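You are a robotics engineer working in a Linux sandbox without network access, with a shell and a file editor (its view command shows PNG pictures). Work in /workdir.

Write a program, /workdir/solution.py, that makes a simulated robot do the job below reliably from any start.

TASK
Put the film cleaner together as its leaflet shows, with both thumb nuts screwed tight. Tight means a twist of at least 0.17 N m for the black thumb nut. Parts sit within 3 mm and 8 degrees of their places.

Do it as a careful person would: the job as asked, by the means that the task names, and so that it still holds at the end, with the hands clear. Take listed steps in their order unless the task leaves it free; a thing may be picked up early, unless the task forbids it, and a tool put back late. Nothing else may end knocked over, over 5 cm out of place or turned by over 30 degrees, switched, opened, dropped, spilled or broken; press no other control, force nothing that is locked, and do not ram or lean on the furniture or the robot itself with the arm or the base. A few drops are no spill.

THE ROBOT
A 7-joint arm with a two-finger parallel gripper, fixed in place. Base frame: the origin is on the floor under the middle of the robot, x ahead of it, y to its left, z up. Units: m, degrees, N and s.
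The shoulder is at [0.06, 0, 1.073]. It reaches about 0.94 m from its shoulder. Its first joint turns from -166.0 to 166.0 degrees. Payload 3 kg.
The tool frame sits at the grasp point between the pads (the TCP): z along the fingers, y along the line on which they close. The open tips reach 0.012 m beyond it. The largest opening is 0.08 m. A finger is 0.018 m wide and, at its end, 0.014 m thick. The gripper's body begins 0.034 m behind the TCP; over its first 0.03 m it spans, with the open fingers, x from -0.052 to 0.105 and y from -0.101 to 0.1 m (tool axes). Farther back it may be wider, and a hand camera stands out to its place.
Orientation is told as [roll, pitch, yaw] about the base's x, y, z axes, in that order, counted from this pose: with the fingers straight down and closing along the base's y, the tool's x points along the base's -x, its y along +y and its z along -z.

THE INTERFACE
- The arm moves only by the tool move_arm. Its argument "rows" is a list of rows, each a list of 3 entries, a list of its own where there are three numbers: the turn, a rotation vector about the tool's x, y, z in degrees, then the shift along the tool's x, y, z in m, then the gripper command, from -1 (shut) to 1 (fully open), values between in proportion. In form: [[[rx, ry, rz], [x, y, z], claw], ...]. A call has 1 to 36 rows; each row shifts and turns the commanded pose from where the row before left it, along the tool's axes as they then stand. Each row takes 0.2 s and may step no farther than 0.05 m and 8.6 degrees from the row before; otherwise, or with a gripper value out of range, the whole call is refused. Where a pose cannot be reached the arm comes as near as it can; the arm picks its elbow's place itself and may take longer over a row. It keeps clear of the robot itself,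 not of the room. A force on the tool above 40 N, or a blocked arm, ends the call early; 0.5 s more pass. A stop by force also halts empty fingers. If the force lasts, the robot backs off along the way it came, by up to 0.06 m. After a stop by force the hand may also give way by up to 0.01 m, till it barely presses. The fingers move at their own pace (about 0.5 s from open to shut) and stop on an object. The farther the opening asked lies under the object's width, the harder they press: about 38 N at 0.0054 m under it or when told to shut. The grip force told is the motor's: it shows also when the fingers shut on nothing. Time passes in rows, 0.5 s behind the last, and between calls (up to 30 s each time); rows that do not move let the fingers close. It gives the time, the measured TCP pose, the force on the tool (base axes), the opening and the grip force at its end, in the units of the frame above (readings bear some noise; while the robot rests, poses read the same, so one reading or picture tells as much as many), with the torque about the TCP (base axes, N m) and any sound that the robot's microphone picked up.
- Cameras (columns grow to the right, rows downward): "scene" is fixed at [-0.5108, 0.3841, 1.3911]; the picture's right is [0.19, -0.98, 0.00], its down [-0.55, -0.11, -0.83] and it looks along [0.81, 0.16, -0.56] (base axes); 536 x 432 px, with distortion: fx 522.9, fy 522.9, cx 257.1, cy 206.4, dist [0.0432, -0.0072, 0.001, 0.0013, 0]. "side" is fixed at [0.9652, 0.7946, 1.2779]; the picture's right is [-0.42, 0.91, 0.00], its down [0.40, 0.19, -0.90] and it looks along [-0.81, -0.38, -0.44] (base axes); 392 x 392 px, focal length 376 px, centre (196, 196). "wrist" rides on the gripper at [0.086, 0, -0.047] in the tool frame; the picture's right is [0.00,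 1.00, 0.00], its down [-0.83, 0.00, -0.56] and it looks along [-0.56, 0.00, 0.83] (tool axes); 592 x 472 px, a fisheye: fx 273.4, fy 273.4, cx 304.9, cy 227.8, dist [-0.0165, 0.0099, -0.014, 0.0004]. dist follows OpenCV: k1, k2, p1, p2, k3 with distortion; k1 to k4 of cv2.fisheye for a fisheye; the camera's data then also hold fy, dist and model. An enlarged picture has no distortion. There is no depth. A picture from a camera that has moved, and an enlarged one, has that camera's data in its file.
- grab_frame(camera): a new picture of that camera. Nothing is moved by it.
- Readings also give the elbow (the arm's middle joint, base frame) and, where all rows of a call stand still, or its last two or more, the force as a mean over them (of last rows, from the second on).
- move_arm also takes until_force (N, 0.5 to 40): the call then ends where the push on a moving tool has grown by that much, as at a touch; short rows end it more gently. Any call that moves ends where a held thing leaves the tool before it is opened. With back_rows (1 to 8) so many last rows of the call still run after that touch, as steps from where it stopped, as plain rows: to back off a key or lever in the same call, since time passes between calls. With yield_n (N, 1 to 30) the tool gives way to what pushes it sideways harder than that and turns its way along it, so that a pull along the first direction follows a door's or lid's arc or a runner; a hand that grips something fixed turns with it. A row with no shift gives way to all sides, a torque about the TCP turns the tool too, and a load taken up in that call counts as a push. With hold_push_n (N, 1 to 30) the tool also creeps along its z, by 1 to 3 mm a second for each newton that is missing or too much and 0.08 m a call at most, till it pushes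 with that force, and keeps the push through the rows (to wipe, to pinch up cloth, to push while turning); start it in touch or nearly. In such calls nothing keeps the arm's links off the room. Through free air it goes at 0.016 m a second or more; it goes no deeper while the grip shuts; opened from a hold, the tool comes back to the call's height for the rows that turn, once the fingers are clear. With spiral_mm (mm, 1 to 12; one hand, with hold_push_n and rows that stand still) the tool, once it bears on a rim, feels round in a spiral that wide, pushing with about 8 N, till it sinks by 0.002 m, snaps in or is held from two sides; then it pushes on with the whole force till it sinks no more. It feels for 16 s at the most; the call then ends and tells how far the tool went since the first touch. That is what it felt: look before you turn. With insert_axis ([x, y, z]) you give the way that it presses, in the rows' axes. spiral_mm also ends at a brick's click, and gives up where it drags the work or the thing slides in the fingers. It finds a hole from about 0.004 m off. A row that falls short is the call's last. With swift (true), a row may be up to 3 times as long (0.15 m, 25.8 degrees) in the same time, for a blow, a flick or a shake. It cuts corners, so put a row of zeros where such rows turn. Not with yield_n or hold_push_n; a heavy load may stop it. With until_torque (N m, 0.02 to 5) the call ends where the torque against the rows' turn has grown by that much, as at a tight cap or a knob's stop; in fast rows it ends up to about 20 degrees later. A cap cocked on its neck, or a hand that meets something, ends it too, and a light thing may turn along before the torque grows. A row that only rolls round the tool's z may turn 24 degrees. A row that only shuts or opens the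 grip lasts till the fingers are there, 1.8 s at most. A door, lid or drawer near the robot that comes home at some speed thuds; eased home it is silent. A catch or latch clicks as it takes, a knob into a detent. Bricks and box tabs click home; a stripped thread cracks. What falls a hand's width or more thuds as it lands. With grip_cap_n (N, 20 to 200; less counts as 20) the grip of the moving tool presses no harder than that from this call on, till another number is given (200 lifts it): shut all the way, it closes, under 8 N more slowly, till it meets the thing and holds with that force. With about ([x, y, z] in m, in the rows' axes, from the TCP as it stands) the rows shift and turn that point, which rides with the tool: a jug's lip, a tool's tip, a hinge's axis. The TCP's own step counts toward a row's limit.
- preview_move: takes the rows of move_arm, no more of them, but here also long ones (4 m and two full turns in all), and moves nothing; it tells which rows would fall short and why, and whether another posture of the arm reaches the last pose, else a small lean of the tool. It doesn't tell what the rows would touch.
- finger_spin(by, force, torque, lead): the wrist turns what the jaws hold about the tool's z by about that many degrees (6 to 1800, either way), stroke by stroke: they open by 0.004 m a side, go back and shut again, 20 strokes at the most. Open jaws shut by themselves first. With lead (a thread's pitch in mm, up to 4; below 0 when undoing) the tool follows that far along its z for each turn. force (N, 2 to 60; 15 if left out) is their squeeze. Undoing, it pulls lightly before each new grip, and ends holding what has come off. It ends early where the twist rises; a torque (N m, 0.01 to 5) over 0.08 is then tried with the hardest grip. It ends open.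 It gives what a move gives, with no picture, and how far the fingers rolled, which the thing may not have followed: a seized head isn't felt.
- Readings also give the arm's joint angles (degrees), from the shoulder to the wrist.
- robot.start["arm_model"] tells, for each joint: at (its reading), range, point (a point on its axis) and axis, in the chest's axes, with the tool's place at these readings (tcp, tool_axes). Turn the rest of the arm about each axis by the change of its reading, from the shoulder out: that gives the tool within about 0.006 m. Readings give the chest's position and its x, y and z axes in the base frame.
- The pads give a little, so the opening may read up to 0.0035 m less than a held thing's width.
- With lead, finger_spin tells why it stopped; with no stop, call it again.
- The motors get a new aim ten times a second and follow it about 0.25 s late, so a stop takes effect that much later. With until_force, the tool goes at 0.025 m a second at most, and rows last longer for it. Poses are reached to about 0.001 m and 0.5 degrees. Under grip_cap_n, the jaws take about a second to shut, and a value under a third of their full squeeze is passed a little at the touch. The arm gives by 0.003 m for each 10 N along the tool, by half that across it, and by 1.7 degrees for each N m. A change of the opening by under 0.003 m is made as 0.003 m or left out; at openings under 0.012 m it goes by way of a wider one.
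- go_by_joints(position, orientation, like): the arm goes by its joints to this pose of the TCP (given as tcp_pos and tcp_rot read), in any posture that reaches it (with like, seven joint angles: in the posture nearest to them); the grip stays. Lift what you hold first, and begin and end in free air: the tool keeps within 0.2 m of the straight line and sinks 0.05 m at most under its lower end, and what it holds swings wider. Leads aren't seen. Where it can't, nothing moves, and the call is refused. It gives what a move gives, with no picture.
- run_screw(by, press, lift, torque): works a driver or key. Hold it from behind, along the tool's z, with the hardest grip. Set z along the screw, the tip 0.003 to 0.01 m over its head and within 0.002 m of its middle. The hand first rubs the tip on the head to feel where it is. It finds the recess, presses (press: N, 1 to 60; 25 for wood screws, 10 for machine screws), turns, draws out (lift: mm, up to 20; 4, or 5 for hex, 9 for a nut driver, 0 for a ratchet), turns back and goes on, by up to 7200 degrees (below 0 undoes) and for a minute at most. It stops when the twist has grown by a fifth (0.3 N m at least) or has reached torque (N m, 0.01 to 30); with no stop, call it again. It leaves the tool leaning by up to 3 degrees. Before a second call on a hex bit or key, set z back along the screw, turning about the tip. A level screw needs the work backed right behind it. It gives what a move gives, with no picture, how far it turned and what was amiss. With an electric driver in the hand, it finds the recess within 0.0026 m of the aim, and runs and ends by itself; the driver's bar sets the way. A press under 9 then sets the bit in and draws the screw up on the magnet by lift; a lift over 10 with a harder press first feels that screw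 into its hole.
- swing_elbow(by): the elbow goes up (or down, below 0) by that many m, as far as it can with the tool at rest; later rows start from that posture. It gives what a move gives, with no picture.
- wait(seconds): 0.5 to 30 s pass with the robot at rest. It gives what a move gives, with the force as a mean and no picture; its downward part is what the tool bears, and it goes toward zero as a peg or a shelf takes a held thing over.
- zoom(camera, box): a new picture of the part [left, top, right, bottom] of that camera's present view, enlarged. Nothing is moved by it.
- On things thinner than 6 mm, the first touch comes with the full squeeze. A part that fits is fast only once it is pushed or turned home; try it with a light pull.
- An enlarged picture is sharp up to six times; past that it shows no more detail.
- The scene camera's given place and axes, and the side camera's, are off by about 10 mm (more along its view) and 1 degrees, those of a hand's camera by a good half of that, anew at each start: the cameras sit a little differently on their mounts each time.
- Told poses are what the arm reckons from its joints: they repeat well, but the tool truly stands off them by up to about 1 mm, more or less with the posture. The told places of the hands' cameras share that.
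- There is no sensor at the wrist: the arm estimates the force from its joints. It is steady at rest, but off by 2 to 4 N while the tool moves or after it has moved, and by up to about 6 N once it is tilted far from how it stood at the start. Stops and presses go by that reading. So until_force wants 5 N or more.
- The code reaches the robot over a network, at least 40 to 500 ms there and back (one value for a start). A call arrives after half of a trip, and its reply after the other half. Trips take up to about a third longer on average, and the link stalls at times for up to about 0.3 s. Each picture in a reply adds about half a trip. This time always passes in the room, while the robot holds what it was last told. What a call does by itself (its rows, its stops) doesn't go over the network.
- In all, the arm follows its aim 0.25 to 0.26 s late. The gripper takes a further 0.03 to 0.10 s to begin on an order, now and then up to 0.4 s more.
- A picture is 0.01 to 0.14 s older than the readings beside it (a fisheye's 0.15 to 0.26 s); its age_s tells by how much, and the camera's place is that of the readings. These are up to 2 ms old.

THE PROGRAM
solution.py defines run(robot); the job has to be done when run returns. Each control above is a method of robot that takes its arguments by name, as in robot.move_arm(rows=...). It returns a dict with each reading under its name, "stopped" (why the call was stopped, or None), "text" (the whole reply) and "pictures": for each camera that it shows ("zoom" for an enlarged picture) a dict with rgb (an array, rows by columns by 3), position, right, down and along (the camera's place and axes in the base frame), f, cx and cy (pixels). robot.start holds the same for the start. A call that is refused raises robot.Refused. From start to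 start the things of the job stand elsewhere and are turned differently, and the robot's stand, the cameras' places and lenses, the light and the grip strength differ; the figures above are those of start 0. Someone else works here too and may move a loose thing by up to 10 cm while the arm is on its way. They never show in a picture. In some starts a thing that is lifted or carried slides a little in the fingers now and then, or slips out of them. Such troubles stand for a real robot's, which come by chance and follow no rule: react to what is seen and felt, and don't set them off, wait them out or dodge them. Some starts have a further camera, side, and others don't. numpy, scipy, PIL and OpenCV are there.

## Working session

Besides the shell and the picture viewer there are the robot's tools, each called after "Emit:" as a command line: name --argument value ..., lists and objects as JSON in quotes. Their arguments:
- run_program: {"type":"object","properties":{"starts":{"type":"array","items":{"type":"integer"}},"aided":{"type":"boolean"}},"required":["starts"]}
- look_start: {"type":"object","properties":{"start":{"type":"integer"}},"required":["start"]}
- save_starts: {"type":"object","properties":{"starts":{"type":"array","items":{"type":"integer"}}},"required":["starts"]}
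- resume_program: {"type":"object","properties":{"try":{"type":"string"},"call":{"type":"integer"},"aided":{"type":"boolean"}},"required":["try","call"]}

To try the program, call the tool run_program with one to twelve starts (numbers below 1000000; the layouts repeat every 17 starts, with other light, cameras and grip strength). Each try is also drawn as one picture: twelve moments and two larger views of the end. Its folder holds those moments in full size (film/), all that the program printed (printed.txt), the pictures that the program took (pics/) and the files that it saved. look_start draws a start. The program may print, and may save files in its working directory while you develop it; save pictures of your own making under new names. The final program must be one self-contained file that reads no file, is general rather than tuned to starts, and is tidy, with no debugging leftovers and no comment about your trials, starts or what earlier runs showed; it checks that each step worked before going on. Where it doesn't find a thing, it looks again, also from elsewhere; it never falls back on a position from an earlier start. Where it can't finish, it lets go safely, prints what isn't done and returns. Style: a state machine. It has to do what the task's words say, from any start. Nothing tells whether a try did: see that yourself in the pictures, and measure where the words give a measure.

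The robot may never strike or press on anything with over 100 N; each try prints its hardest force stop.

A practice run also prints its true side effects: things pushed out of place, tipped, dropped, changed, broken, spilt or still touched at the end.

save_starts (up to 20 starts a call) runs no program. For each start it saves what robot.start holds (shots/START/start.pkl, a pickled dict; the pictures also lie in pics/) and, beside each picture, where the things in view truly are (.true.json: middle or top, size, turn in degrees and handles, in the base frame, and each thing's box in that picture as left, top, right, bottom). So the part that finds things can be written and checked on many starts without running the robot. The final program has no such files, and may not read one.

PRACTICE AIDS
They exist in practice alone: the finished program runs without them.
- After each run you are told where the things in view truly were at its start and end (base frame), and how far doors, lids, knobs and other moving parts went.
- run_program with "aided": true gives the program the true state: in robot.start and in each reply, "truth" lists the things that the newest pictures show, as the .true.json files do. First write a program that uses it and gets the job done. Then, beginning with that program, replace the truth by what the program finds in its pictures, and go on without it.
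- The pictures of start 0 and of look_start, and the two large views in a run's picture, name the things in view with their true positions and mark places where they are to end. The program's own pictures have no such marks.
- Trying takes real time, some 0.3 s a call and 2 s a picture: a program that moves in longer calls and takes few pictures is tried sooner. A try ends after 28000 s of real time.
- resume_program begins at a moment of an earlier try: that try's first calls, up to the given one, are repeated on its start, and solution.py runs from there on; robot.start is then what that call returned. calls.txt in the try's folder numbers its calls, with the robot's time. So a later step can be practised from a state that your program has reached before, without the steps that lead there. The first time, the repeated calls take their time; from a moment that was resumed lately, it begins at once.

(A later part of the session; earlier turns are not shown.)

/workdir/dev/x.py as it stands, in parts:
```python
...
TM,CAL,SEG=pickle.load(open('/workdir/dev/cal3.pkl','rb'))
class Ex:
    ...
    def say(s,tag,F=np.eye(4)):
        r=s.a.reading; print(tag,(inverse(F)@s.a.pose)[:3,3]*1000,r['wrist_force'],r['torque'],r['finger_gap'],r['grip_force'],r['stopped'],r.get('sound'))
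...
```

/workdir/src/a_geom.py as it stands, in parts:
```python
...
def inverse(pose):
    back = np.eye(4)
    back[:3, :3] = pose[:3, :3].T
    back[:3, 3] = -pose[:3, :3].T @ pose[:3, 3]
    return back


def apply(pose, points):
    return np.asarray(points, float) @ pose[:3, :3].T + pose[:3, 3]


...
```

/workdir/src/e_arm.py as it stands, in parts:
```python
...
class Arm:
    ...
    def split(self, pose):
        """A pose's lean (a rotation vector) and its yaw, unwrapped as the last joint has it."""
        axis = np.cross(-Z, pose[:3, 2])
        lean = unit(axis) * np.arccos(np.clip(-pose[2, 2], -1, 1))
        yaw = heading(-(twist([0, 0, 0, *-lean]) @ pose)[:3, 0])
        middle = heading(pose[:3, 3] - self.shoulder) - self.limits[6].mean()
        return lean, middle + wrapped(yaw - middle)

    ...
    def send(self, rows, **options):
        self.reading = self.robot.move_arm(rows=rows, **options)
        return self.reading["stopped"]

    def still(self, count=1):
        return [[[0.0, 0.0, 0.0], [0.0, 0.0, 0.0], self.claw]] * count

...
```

Emit:
resume_program --try "runs/011_start9" --call 119 --aided true

```text
start 9: the program ran to its end; ended at 439 s after 14 calls; force stops 0; side effects: none; picture: runs/012_start9/film.png
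truly, at the start (base frame, m): white adhesive roll middle [0.334, 0.422, 0.763], turned 49.0 degrees; blue tacky roll middle [0.362, 0.331, 0.751], turned 53.0 degrees; blue tacky roll middle [0.584, 0.433, 0.751], turned -60.0 degrees; white adhesive roll middle [0.624, 0.205, 0.753], turned 39.0 degrees; red pressure block middle [0.674, 0.321, 0.752], turned -79.0 degrees; red pressure block middle [0.475, 0.572, 0.752], turned 176.0 degrees; yellow bridge middle [0.339, 0.598, 0.744], turned 1.0 degrees; black thumb nut middle [0.47, 0.085, 0.747], turned -166.0 degrees; black thumb nut middle [0.354, 0.226, 0.747], turned 159.0 degrees; green driver card middle [0.176, 0.631, 0.766], turned -45.0 degrees; green driver card middle [0.2, 0.655, 0.766], turned -45.0 degrees; blue pattern card middle [0.224, 0.679, 0.766], turned -45.0 degrees; green driver card middle [0.248, 0.703, 0.766], turned -45.0 degrees; purple blade fuse middle [0.128, 0.602, 0.755], turned -45.0 degrees
truly, at the end (base frame, m): white adhesive roll middle [0.326, 0.466, 0.794], turned -45.0 degrees; blue tacky roll middle [0.354, 0.32, 0.751], turned 54.0 degrees; blue tacky roll middle [0.324, 0.467, 0.77], turned -45.0 degrees; white adhesive roll middle [0.671, 0.259, 0.753], turned 48.0 degrees; red pressure block middle [0.281, 0.51, 0.855], turned -45.0 degrees; red pressure block middle [0.447, 0.527, 0.749], turned -127.0 degrees; yellow bridge middle [0.326, 0.467, 0.873], turned 135.0 degrees; black thumb nut middle [0.263, 0.529, 0.885], turned -129.0 degrees; black thumb nut middle [0.354, 0.226, 0.747], turned 159.0 degrees; green driver card middle [0.176, 0.631, 0.766], turned -45.0 degrees; green driver card middle [0.2, 0.655, 0.766], turned -45.0 degrees; blue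 pattern card middle [0.224, 0.679, 0.766], turned -45.0 degrees; purple blade fuse middle [0.128, 0.602, 0.755], turned -45.0 degrees; green driver card middle [0.248, 0.703, 0.766], turned -45.0 degrees; purple blade fuse middle [0.104, 0.578, 0.755], turned -45.0 degrees; purple blade fuse middle [0.08, 0.554, 0.755], turned -45.0 degrees
.8012] 98.0 0
1 {'stopped': None, 't': 325.2, 'tcp_pos': [0.2625, 0.5292, 0.8996], 'tcp_rot': [-0.7, 0.4, 120.0], 'wrist_force': [-0.7, 0.2, 0.6], 'mean force': [-0.75, 0.25, 0.56], 'torque': [-0.15, 0.02, 0.02], 'finger_gap': 0.0348, 'grip_force': 0.0, 'fingers rolled': 540.0, 'strokes': 5}
    fingers rolled: 540.0
strokes: 5
   nut [-87.0386   0.6596 147.8012] -82.0 0
2 {'stopped': None, 't': 364.5, 'tcp_pos': [0.2631, 0.529, 0.8975], 'tcp_rot': [-0.7, 0.4, 119.9], 'wrist_force': [1.4, -0.1, -1.5], 'mean force': [1.45, -0.1, -1.43], 'torque': [-0.05, 0.34, -0.03], 'finger_gap': 0.0348, 'grip_force': 0.1, 'fingers rolled': 540.0, 'strokes': 5}
    fingers rolled: 540.0
strokes: 5
   nut [-87.0386   0.6596 146.8012] 97.0 0
3 {'stopped': None, 't': 402.5, 'tcp_pos': [0.2622, 0.5301, 0.8957], 'tcp_rot': [-1.5, 0.2, 119.7], 'wrist_force': [0.2, -0.1, -0.2], 'mean force': [0.22, -0.05, -0.29], 'torque': [-0.03, 0.04, 0.07], 'finger_gap': 0.0348, 'grip_force': 0.1, 'fingers rolled': 540.0, 'strokes': 5}
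    fingers rolled: 540.0
strokes: 5
   nut [-87.0386   0.6596 144.8012] -83.0 0
4 {'stopped': 'the twist at the wrist rose to the torque asked for', 't': 416.4, 'tcp_pos': [0.2624, 0.53, 0.8957], 'tcp_rot': [-1.0, 0.5, 121.7], 'wrist_force': [1.4, -0.7, -1.2], 'mean force': [1.42, -0.61, -1.16], 'torque': [-0.05, 0.29, -0.07], 'finger_gap': 0.0348, 'grip_force': 0.0, 'fingers rolled': 45.0, 'strokes': 2}
    fingers rolled: 45.0
strokes: 2
stopped: the twist at the wrist rose to the torque asked for
   nut [-87.0386   0.6596 144.8012] -126.0 0
5 {'stopped': 'the twist at the wrist rose to the torque asked for', 't': 427.8, 'tcp_pos': [0.2623, 0.5303, 0.8956], 'tcp_rot': [-0.5, 0.5, 118.9], 'wrist_force': [1.3, 0.3, -1.3], 'mean force': [1.3, 0.3, -1.32], 'torque': [-0.01, 0.28, -0.09], 'finger_gap': 0.0348, 'grip_force': 0.0, 'fingers rolled': 2.0, 'strokes': 2}
    fingers rolled: 2.0
strokes: 2
stopped: the twist at the wrist rose to the torque asked for
   nut [-87.0386   0.6596 144.8012] -129.0 0
6 {'stopped': 'the twist at the wrist rose to the torque asked for', 't': 439.1, 'tcp_pos': [0.2623, 0.5305, 0.8957], 'tcp_rot': [-0.2, 0.5, 118.6], 'wrist_force': [1.7, -0.4, -0.4], 'mean force': [1.77, -0.44, -0.52], 'torque': [0.02, 0.25, 0.03], 'finger_gap': 0.0348, 'grip_force': 0.0, 'fingers rolled': 1.0, 'strokes': 2}
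    fingers rolled: 1.0
strokes: 2
stopped: the twist at the wrist rose to the torque asked for
   nut [-87.0386   0.6596 144.8012] -129.0 0
```

```bash
cd /workdir && head -8 runs/012_start9/printed.txt | cut -c1-500; cat runs/012_start9/calls.txt | tail -15
```

```text
dict_keys(['stopped', 'text', 't', 'tcp_pos', 'tcp_rot', 'wrist_force', 'torque', 'finger_gap', 'grip_force', 'joint angles', 'elbow', "joints allow a turn about the tool's z of", 'chest position', 'chest axes', 'stopped in row 8', 'truth', 'pictures', 'arm_model'])
0 {'stopped': None, 't': 287.1, 'tcp_pos': [0.2628, 0.5292, 0.9016], 'tcp_rot': [-0.3, 0.1, 120.0], 'wrist_force': [1.1, -0.6, -0.6], 'mean force': [1.06, -0.44, -0.5], 'torque': [-0.03, 0.11, 0.04], 'finger_gap': 0.0348, 'grip_force': 0.0, 'fingers rolled': 540.0, 'strokes': 5}
    fingers rolled: 540.0
strokes: 5
   nut [-87.0386   0.6596 149.8012] 98.0 0
1 {'stopped': None, 't': 325.2, 'tcp_pos': [0.2625, 0.5292, 0.8996], 'tcp_rot': [-0.7, 0.4, 120.0], 'wrist_force': [-0.7, 0.2, 0.6], 'mean force': [-0.75, 0.25, 0.56], 'torque': [-0.15, 0.02, 0.02], 'finger_gap': 0.0348, 'grip_force': 0.0, 'fingers rolled': 540.0, 'strokes': 5}
    fingers rolled: 540.0
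strokes: 5
119 249.9 s move_arm
120 287.1 s finger_spin
121 287.3 s grab_frame
122 325.2 s finger_spin
123 325.3 s grab_frame
124 364.5 s finger_spin
125 364.6 s grab_frame
126 402.5 s finger_spin
127 402.6 s grab_frame
128 416.4 s finger_spin
129 416.5 s grab_frame
130 427.8 s finger_spin
131 427.9 s grab_frame
132 439.1 s finger_spin
133 439.3 s grab_frame
```

View /workdir/runs/012_start9/film.png

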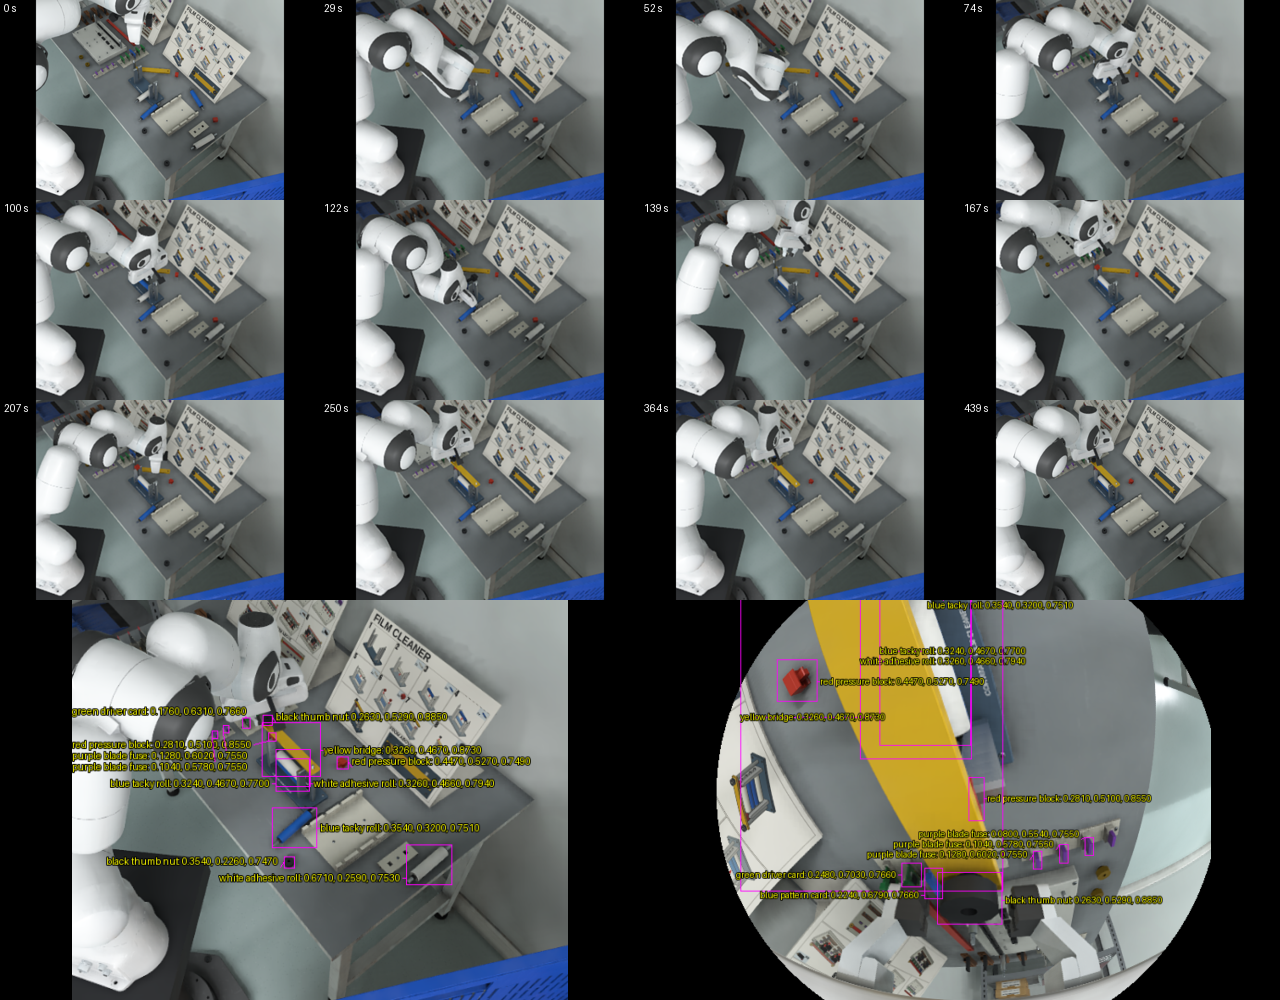

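```bash
cd /workdir
cat > solution.py <<'E'
exec(open('/workdir/dev/x.py').read())
def run(robot):
    F=CAL[9][1]
    def tr():
        r=robot.grab_frame(camera='wrist')
        for t in r['truth']:
            if 'nut' in t['name'] and t['centre'][2]>.8: print('   nut',apply(inverse(F),t['centre'])*1000,t['yaw'],t['tilt'])
    for q in (.06,.1,.14,.17,.2,.25,.3,.35,.4,.5,.6,.8,1.0):
        r=robot.finger_spin(by=120,force=20,lead=1.0,torque=q)
        print(q,r['stopped'],r['fingers rolled'],r['strokes'],r.get('sound'),r['torque'],end=''); tr()
E
```

```text
(no output)
```

Emit:
resume_program --try "runs/012_start9" --call 127 --aided true

```text
start 9: the program ran to its end; ended at 309 s after 26 calls; force stops 0; side effects: none; picture: runs/013_start9/film.png
truly, at the start (base frame, m): white adhesive roll middle [0.334, 0.422, 0.763], turned 49.0 degrees; blue tacky roll middle [0.362, 0.331, 0.751], turned 53.0 degrees; blue tacky roll middle [0.584, 0.433, 0.751], turned -60.0 degrees; white adhesive roll middle [0.624, 0.205, 0.753], turned 39.0 degrees; red pressure block middle [0.674, 0.321, 0.752], turned -79.0 degrees; red pressure block middle [0.475, 0.572, 0.752], turned 176.0 degrees; yellow bridge middle [0.339, 0.598, 0.744], turned 1.0 degrees; black thumb nut middle [0.47, 0.085, 0.747], turned -166.0 degrees; black thumb nut middle [0.354, 0.226, 0.747], turned 159.0 degrees; green driver card middle [0.176, 0.631, 0.766], turned -45.0 degrees; green driver card middle [0.2, 0.655, 0.766], turned -45.0 degrees; blue pattern card middle [0.224, 0.679, 0.766], turned -45.0 degrees; green driver card middle [0.248, 0.703, 0.766], turned -45.0 degrees; purple blade fuse middle [0.128, 0.602, 0.755], turned -45.0 degrees
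truly, at the end (base frame, m): white adhesive roll middle [0.326, 0.466, 0.794], turned -45.0 degrees; blue tacky roll middle [0.354, 0.32, 0.751], turned 54.0 degrees; blue tacky roll middle [0.324, 0.467, 0.77], turned -45.0 degrees; white adhesive roll middle [0.671, 0.259, 0.753], turned 48.0 degrees; red pressure block middle [0.281, 0.51, 0.855], turned -45.0 degrees; red pressure block middle [0.447, 0.527, 0.749], turned -127.0 degrees; yellow bridge middle [0.326, 0.467, 0.873], turned 135.0 degrees; black thumb nut middle [0.264, 0.641, 0.751], turned 133.0 degrees; black thumb nut middle [0.354, 0.226, 0.747], turned 159.0 degrees; green driver card middle [0.176, 0.631, 0.766], turned -45.0 degrees; green driver card middle [0.2, 0.655, 0.766], turned -45.0 degrees; blue pattern card middle [0.224, 0.679, 0.766], turned -45.0 degrees; purple blade fuse middle [0.128, 0.602, 0.755], turned -45.0 degrees; green driver card middle [0.248, 0.703, 0.766], turned -45.0 degrees; purple blade fuse middle [0.104, 0.578, 0.755], turned -45.0 degrees; purple blade fuse middle [0.08, 0.554, 0.755], turned -45.0 degrees
0.06 the jaws are shut, and hold nothing 0.0 0 None [0.02, 0.08, 0.04]0.1 the jaws are shut, and hold nothing 0.0 0 None [0.02, 0.07, 0.04]0.14 the jaws are shut, and hold nothing 0.0 0 None [0.01, 0.08, 0.05]0.17 the jaws are shut, and hold nothing 0.0 0 None [0.02, 0.08, 0.05]0.2 the jaws are shut, and hold nothing 0.0 0 None [0.02, 0.08, 0.05]0.25 the jaws are shut, and hold nothing 0.0 0 None [0.01, 0.08, 0.05]0.3 the jaws are shut, and hold nothing 0.0 0 None [0.02, 0.08, 0.04]0.35 the jaws are shut, and hold nothing 0.0 0 None [0.02, 0.09, 0.04]0.4 the jaws are shut, and hold nothing 0.0 0 None [0.03, 0.09, 0.05]0.5 the jaws are shut, and hold nothing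 0.0 0 None [0.02, 0.08, 0.04]0.6 the jaws are shut, and hold nothing 0.0 0 None [0.03, 0.09, 0.05]0.8 the jaws are shut, and hold nothing 0.0 0 None [0.03, 0.08, 0.04]1.0 the jaws are shut, and hold nothing 0.0 0 None [0.02, 0.09, 0.05]
```

```bash
cd /workdir && sed -n 112,132p runs/013_start9/calls.txt; sed -n 112,121p runs/012_start9/calls.txt; ls runs/013_start9 runs/013_start9/film; ls runs/013_start9/pics | tail -5
```

```text
112 238.4 s move_arm
113 239.7 s move_arm
114 240.5 s move_arm
115 242.1 s move_arm
116 242.3 s grab_frame
117 247.4 s move_arm
118 247.6 s grab_frame
119 249.9 s move_arm
120 271.0 s finger_spin
121 271.2 s grab_frame
122 273.4 s finger_spin
123 273.5 s grab_frame
124 275.8 s finger_spin
125 275.9 s grab_frame
126 278.1 s finger_spin
127 278.2 s grab_frame
128 280.4 s finger_spin
129 280.6 s grab_frame
130 282.7 s finger_spin
131 282.9 s grab_frame
132 285.1 s finger_spin
112 238.4 s move_arm
113 239.7 s move_arm
114 240.5 s move_arm
115 242.1 s move_arm
116 242.3 s grab_frame
117 247.4 s move_arm
118 247.6 s grab_frame
119 249.9 s move_arm
120 287.1 s finger_spin
121 287.3 s grab_frame
runs/013_start9:
calls.txt
film
film.png
pics
printed.txt
solution.py

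runs/013_start9/film:
00_248s.png
01_248s.png
02_271s.png
03_271s.png
04_271s.png
05_287s.png
06_287s.png
07_304s.png
08_304s.png
09_304s.png
10_309s.png
11_309s.png
180_wrist.png
182_wrist.json
182_wrist.png
184_wrist.json
184_wrist.png
```

View /workdir/runs/013_start9/film.png

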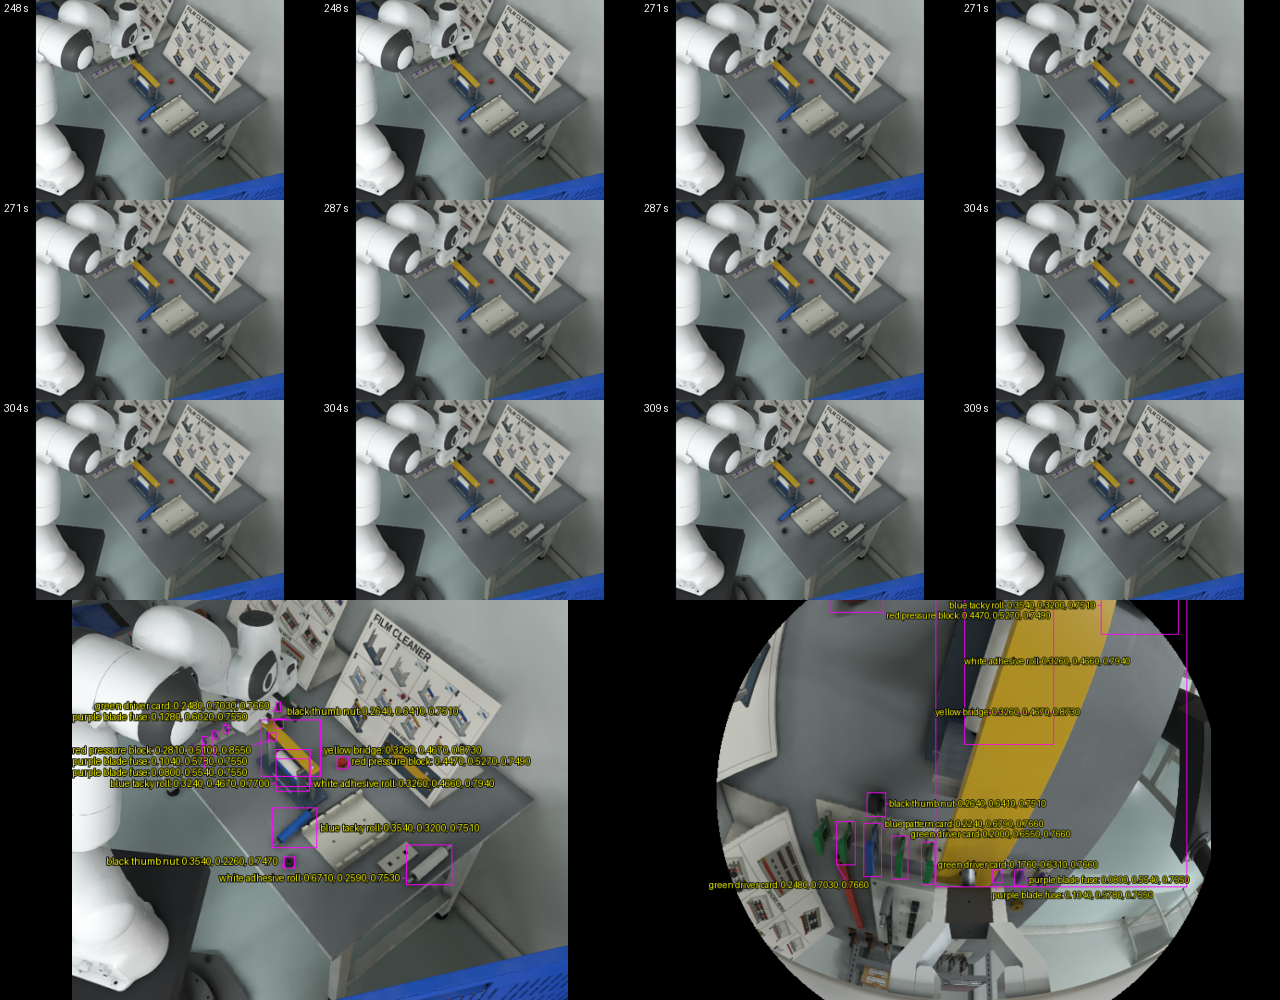

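```bash
cd /workdir && cat > solution.py <<'E'
exec(open('/workdir/dev/x.py').read())
def run(robot):
    F=CAL[9][1]; e=Ex(robot); a=e.a; a.claw=-1.0
    def tr():
        r=robot.grab_frame(camera='wrist')
        for t in r['truth']:
            if 'nut' in t['name'] and t['centre'][2]>.8: print('   nut',apply(inverse(F),t['centre'])*1000,t['yaw'],t['tilt'])
    def tail(): print('  >',a.reading['text'].split('chest axes')[1].split('\n',1)[1:])
    tr()
    a.send(a.still(6),hold_push_n=6,spiral_mm=2,grip_cap_n=200); e.say('spiral',F); tail(); tr()
    a.send([[[0,0,-15],[0,0,0],-1]]*8,hold_push_n=5); e.say('back',F); tail(); tr()
    a.send([[[0,0,15],[0,0,0],-1]]*18,hold_push_n=5); e.say('fwd',F); tail(); tr()
    r=robot.finger_spin(by=1620,force=20,lead=1.0,torque=.06); a.reading=r; e.say('spin',F); tail(); tr()
    for q in (.06,.06,.06,.1,.14,.17,.2,.25,.3,.35,.4,.5,.6,.8,1.0):
        r=robot.finger_spin(by=120,force=20,lead=1.0,torque=q)
        print(q,r['stopped'],r['fingers rolled'],r['strokes'],r.get('sound'),r['torque'],end=''); tr()
E
```

```text
(no output)
```

Emit:
resume_program --try "runs/011_start9" --call 119 --aided true

```text
start 9: the program ran to its end; ended at 573 s after 39 calls; force stops 0; side effects: none; picture: runs/014_start9/film.png
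truly, at the start (base frame, m): white adhesive roll middle [0.334, 0.422, 0.763], turned 49.0 degrees; blue tacky roll middle [0.362, 0.331, 0.751], turned 53.0 degrees; blue tacky roll middle [0.584, 0.433, 0.751], turned -60.0 degrees; white adhesive roll middle [0.624, 0.205, 0.753], turned 39.0 degrees; red pressure block middle [0.674, 0.321, 0.752], turned -79.0 degrees; red pressure block middle [0.475, 0.572, 0.752], turned 176.0 degrees; yellow bridge middle [0.339, 0.598, 0.744], turned 1.0 degrees; black thumb nut middle [0.47, 0.085, 0.747], turned -166.0 degrees; black thumb nut middle [0.354, 0.226, 0.747], turned 159.0 degrees; green driver card middle [0.176, 0.631, 0.766], turned -45.0 degrees; green driver card middle [0.2, 0.655, 0.766], turned -45.0 degrees; blue pattern card middle [0.224, 0.679, 0.766], turned -45.0 degrees; green driver card middle [0.248, 0.703, 0.766], turned -45.0 degrees; purple blade fuse middle [0.128, 0.602, 0.755], turned -45.0 degrees
truly, at the end (base frame, m): white adhesive roll middle [0.326, 0.466, 0.794], turned -45.0 degrees; blue tacky roll middle [0.354, 0.32, 0.751], turned 54.0 degrees; blue tacky roll middle [0.324, 0.467, 0.77], turned -45.0 degrees; white adhesive roll middle [0.671, 0.259, 0.753], turned 48.0 degrees; red pressure block middle [0.281, 0.51, 0.855], turned -45.0 degrees; red pressure block middle [0.447, 0.527, 0.749], turned -127.0 degrees; yellow bridge middle [0.326, 0.467, 0.873], turned 135.0 degrees; black thumb nut middle [0.263, 0.529, 0.885], turned 14.0 degrees; black thumb nut middle [0.354, 0.226, 0.747], turned 159.0 degrees; green driver card middle [0.176, 0.631, 0.766], turned -45.0 degrees; green driver card middle [0.2, 0.655, 0.766], turned -45.0 degrees; blue pattern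 card middle [0.224, 0.679, 0.766], turned -45.0 degrees; purple blade fuse middle [0.128, 0.602, 0.755], turned -45.0 degrees; green driver card middle [0.248, 0.703, 0.766], turned -45.0 degrees; purple blade fuse middle [0.104, 0.578, 0.755], turned -45.0 degrees; purple blade fuse middle [0.08, 0.554, 0.755], turned -45.0 degrees
   nut [-87.7465  -0.0468 153.8012] -83.0 0
spiral [-87.0386   0.6596 160.2012] [0.4, 0.1, -0.3] [0.0, 0.05, 0.03] 0.0214 40.8 stopped in row 6: it sank and bears again, or is held from two sides; the commanded pose is now the measured one None
  > ['stopped in row 6: it sank and bears again, or is held from two sides; the commanded pose is now the measured one']
   nut [-87.0386   0.6596 150.8012] -82.0 0
back [-87.1796   1.084  160.3012] [-1.5, -1.3, 5.3] [-0.17, 0.03, 0.04] 0.0214 41.1 None None
  > []
   nut [-87.0386   0.6596 150.8012] 38.0 1
fwd [-87.18     0.6598 159.5012] [-1.8, -1.1, 3.3] [-0.13, -0.11, 0.07] 0.0214 40.7 None None
  > []
   nut [-87.0386   0.6596 149.8012] 128.0 0
spin [-87.6749   0.731  157.3012] [1.6, 0.4, -1.1] [-0.08, 0.2, -0.12] 0.0348 0.1 None None
  > ['fingers rolled: 721.0\nstrokes: 7']
   nut [-87.0386   0.6596 147.8012] 128.0 0
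0.06 None 120.0 2 None [-0.29, 0.05, 0.1]   nut [-87.0386   0.6596 147.8012] 8.0 0
0.06 None 120.0 2 None [-0.13, 0.15, -0.02]   nut [-87.0386   0.6596 147.8012] -111.0 0
0.06 None 120.0 2 None [-0.18, 0.18, 0.02]   nut [-87.0386   0.6596 146.8012] 128.0 0
0.1 None 120.0 2 None [0.07, 0.06, 0.07]   nut [-87.0386   0.6596 146.8012] 8.0 0
0.14 None 120.0 2 None [0.08, 0.08, 0.04]   nut [-87.0386   0.6596 146.8012] -112.0 0
0.17 None 120.0 2 None [0.13, 0.24, -0.03]   nut [-87.0386   0.6596 145.8012] 128.0 0
0.2 None 120.0 2 None [-0.04, 0.08, 0.04]   nut [-87.0386   0.6596 145.8012] 7.0 0
0.25 None 120.0 2 None [-0.01, 0.4, 0.02]   nut [-87.0386   0.6596 145.8012] -112.0 0
0.3 None 120.0 2 None [-0.12, 0.22, 0.08]   nut [-87.0386   0.6596 144.8012] 128.0 0
0.35 None 120.0 2 None [0.09, 0.05, -0.04]   nut [-87.0386   0.6596 144.8012] 27.0 0
0.4 None 120.0 2 None [-0.12, 0.25, -0.01]   nut [-87.0386   0.6596 144.8012] 20.0 0
0.5 None 120.0 2 None [-0.08, 0.16, 0.08]   nut [-87.0386   0.6596 144.8012] 17.0 0
0.6 None 120.0 2 None [-0.04, 0.2, 0.05]   nut [-87.0386   0.6596 144.8012] 15.0 0
0.8 None 120.0 2 None [0.07, 0.07, 0.1]   nut [-87.0386   0.6596 144.8012] 15.0 0
1.0 None 120.0 2 None [-0.04, 0.18, -0.05]   nut [-87.0386   0.6596 144.8012] 14.0 0
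```

```bash
cd /workdir && cat runs/014_start9/printed.txt | cut -c1-420
```

```text
   nut [-87.7465  -0.0468 153.8012] -83.0 0
spiral [-87.0386   0.6596 160.2012] [0.4, 0.1, -0.3] [0.0, 0.05, 0.03] 0.0214 40.8 stopped in row 6: it sank and bears again, or is held from two sides; the commanded pose is now the measured one None
  > ['stopped in row 6: it sank and bears again, or is held from two sides; the commanded pose is now the measured one']
   nut [-87.0386   0.6596 150.8012] -82.0 0
back [-87.1796   1.084  160.3012] [-1.5, -1.3, 5.3] [-0.17, 0.03, 0.04] 0.0214 41.1 None None
  > []
   nut [-87.0386   0.6596 150.8012] 38.0 1
fwd [-87.18     0.6598 159.5012] [-1.8, -1.1, 3.3] [-0.13, -0.11, 0.07] 0.0214 40.7 None None
  > []
   nut [-87.0386   0.6596 149.8012] 128.0 0
spin [-87.6749   0.731  157.3012] [1.6, 0.4, -1.1] [-0.08, 0.2, -0.12] 0.0348 0.1 None None
  > ['fingers rolled: 721.0\nstrokes: 7']
   nut [-87.0386   0.6596 147.8012] 128.0 0
0.06 None 120.0 2 None [-0.29, 0.05, 0.1]   nut [-87.0386   0.6596 147.8012] 8.0 0
0.06 None 120.0 2 None [-0.13, 0.15, -0.02]   nut [-87.0386   0.6596 147.8012] -111.0 0
0.06 None 120.0 2 None [-0.18, 0.18, 0.02]   nut [-87.0386   0.6596 146.8012] 128.0 0
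0.1 None 120.0 2 None [0.07, 0.06, 0.07]   nut [-87.0386   0.6596 146.8012] 8.0 0
0.14 None 120.0 2 None [0.08, 0.08, 0.04]   nut [-87.0386   0.6596 146.8012] -112.0 0
0.17 None 120.0 2 None [0.13, 0.24, -0.03]   nut [-87.0386   0.6596 145.8012] 128.0 0
0.2 None 120.0 2 None [-0.04, 0.08, 0.04]   nut [-87.0386   0.6596 145.8012] 7.0 0
0.25 None 120.0 2 None [-0.01, 0.4, 0.02]   nut [-87.0386   0.6596 145.8012] -112.0 0
0.3 None 120.0 2 None [-0.12, 0.22, 0.08]   nut [-87.0386   0.6596 144.8012] 128.0 0
0.35 None 120.0 2 None [0.09, 0.05, -0.04]   nut [-87.0386   0.6596 144.8012] 27.0 0
0.4 None 120.0 2 None [-0.12, 0.25, -0.01]   nut [-87.0386   0.6596 144.8012] 20.0 0
0.5 None 120.0 2 None [-0.08, 0.16, 0.08]   nut [-87.0386   0.6596 144.8012] 17.0 0
0.6 None 120.0 2 None [-0.04, 0.2, 0.05]   nut [-87.0386   0.6596 144.8012] 15.0 0
0.8 None 120.0 2 None [0.07, 0.07, 0.1]   nut [-87.0386   0.6596 144.8012] 15.0 0
1.0 None 120.0 2 None [-0.04, 0.18, -0.05]   nut [-87.0386   0.6596 144.8012] 14.0 0
```

```bash
cd /workdir && ls -la . src dev && wc -l src/*.py
```

```text
.:
total 40
drwxr-xr-x  8 agent agent 4096 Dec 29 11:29 .
drwxr-xr-x 22 root  root  4096 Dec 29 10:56 ..
drwxr-xr-x  3 agent agent 4096 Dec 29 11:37 dev
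drwxr-xr-x  2 agent agent 4096 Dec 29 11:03 pics
drwxr-xr-x 30 agent agent 4096 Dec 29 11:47 runs
drwxr-xr-x 19 agent agent 4096 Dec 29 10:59 shots
-rw-r--r--  1 agent agent 1019 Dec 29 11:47 solution.py
drwxr-xr-x  2 agent agent 4096 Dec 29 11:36 src
drwxr-xr-x  3 agent agent 4096 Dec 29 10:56 start0

dev:
total 120
drwxr-xr-x 3 agent agent 4096 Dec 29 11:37 .
drwxr-xr-x 8 agent agent 4096 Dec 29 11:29 ..
drwxr-xr-x 2 agent agent 4096 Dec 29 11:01 __pycache__
-rw-r--r-- 1 agent agent 2809 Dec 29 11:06 ba0.py
-rw-r--r-- 1 agent agent 5468 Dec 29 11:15 cal.pkl
-rw-r--r-- 1 agent agent 5468 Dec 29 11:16 cal1.pkl
-rw-r--r-- 1 agent agent 5793 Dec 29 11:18 cal3.pkl
-rw-r--r-- 1 agent agent 1387 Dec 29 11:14 data.py
-rw-r--r-- 1 agent agent  644 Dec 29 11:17 fq.pkl
-rw-r--r-- 1 agent agent 3426 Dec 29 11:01 lib.py
-rw-r--r-- 1 agent agent 1457 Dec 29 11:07 map0.py
-rw-r--r-- 1 agent agent  497 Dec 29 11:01 mont.py
-rw-r--r-- 1 agent agent  278 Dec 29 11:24 scene0.pkl
-rw-r--r-- 1 agent agent 1684 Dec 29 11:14 t_cal0.py
-rw-r--r-- 1 agent agent 1588 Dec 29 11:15 t_cal1.py
-rw-r--r-- 1 agent agent 1155 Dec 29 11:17 t_cal2.py
-rw-r--r-- 1 agent agent 2155 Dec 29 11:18 t_cal3.py
-rw-r--r-- 1 agent agent 1258 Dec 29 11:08 t_frame0.py
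-rw-r--r-- 1 agent agent 1555 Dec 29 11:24 t_hand.py
-rw-r--r-- 1 agent agent 1074 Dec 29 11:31 t_ik.py
-rw-r--r-- 1 agent agent 1942 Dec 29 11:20 t_lay.py
-rw-r--r-- 1 agent agent  783 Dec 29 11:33 t_leaf.py
-rw-r--r-- 1 agent agent 1735 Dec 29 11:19 t_map.py
-rw-r--r-- 1 agent agent  721 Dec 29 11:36 t_p3.py
-rw-r--r-- 1 agent agent 2015 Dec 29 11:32 t_plan.py
-rw-r--r-- 1 agent agent  801 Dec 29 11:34 t_plan2.py
-rw-r--r-- 1 agent agent 1390 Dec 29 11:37 x.py

src:
total 56
drwxr-xr-x 2 agent agent 4096 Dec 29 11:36 .
drwxr-xr-x 8 agent agent 4096 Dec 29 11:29 ..
-rw-r--r-- 1 agent agent 7269 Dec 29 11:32 a_geom.py
-rw-r--r-- 1 agent agent 7973 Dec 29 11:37 b_models.py
-rw-r--r-- 1 agent agent 2788 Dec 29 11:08 c_view.py
-rw-r--r-- 1 agent agent 4915 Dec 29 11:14 d_fit.py
-rw-r--r-- 1 agent agent 6094 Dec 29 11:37 e_arm.py
-rw-r--r-- 1 agent agent 9386 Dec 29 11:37 f_plan.py
  198 src/a_geom.py
  148 src/b_models.py
   61 src/c_view.py
   90 src/d_fit.py
  135 src/e_arm.py
  192 src/f_plan.py
  824 total
```

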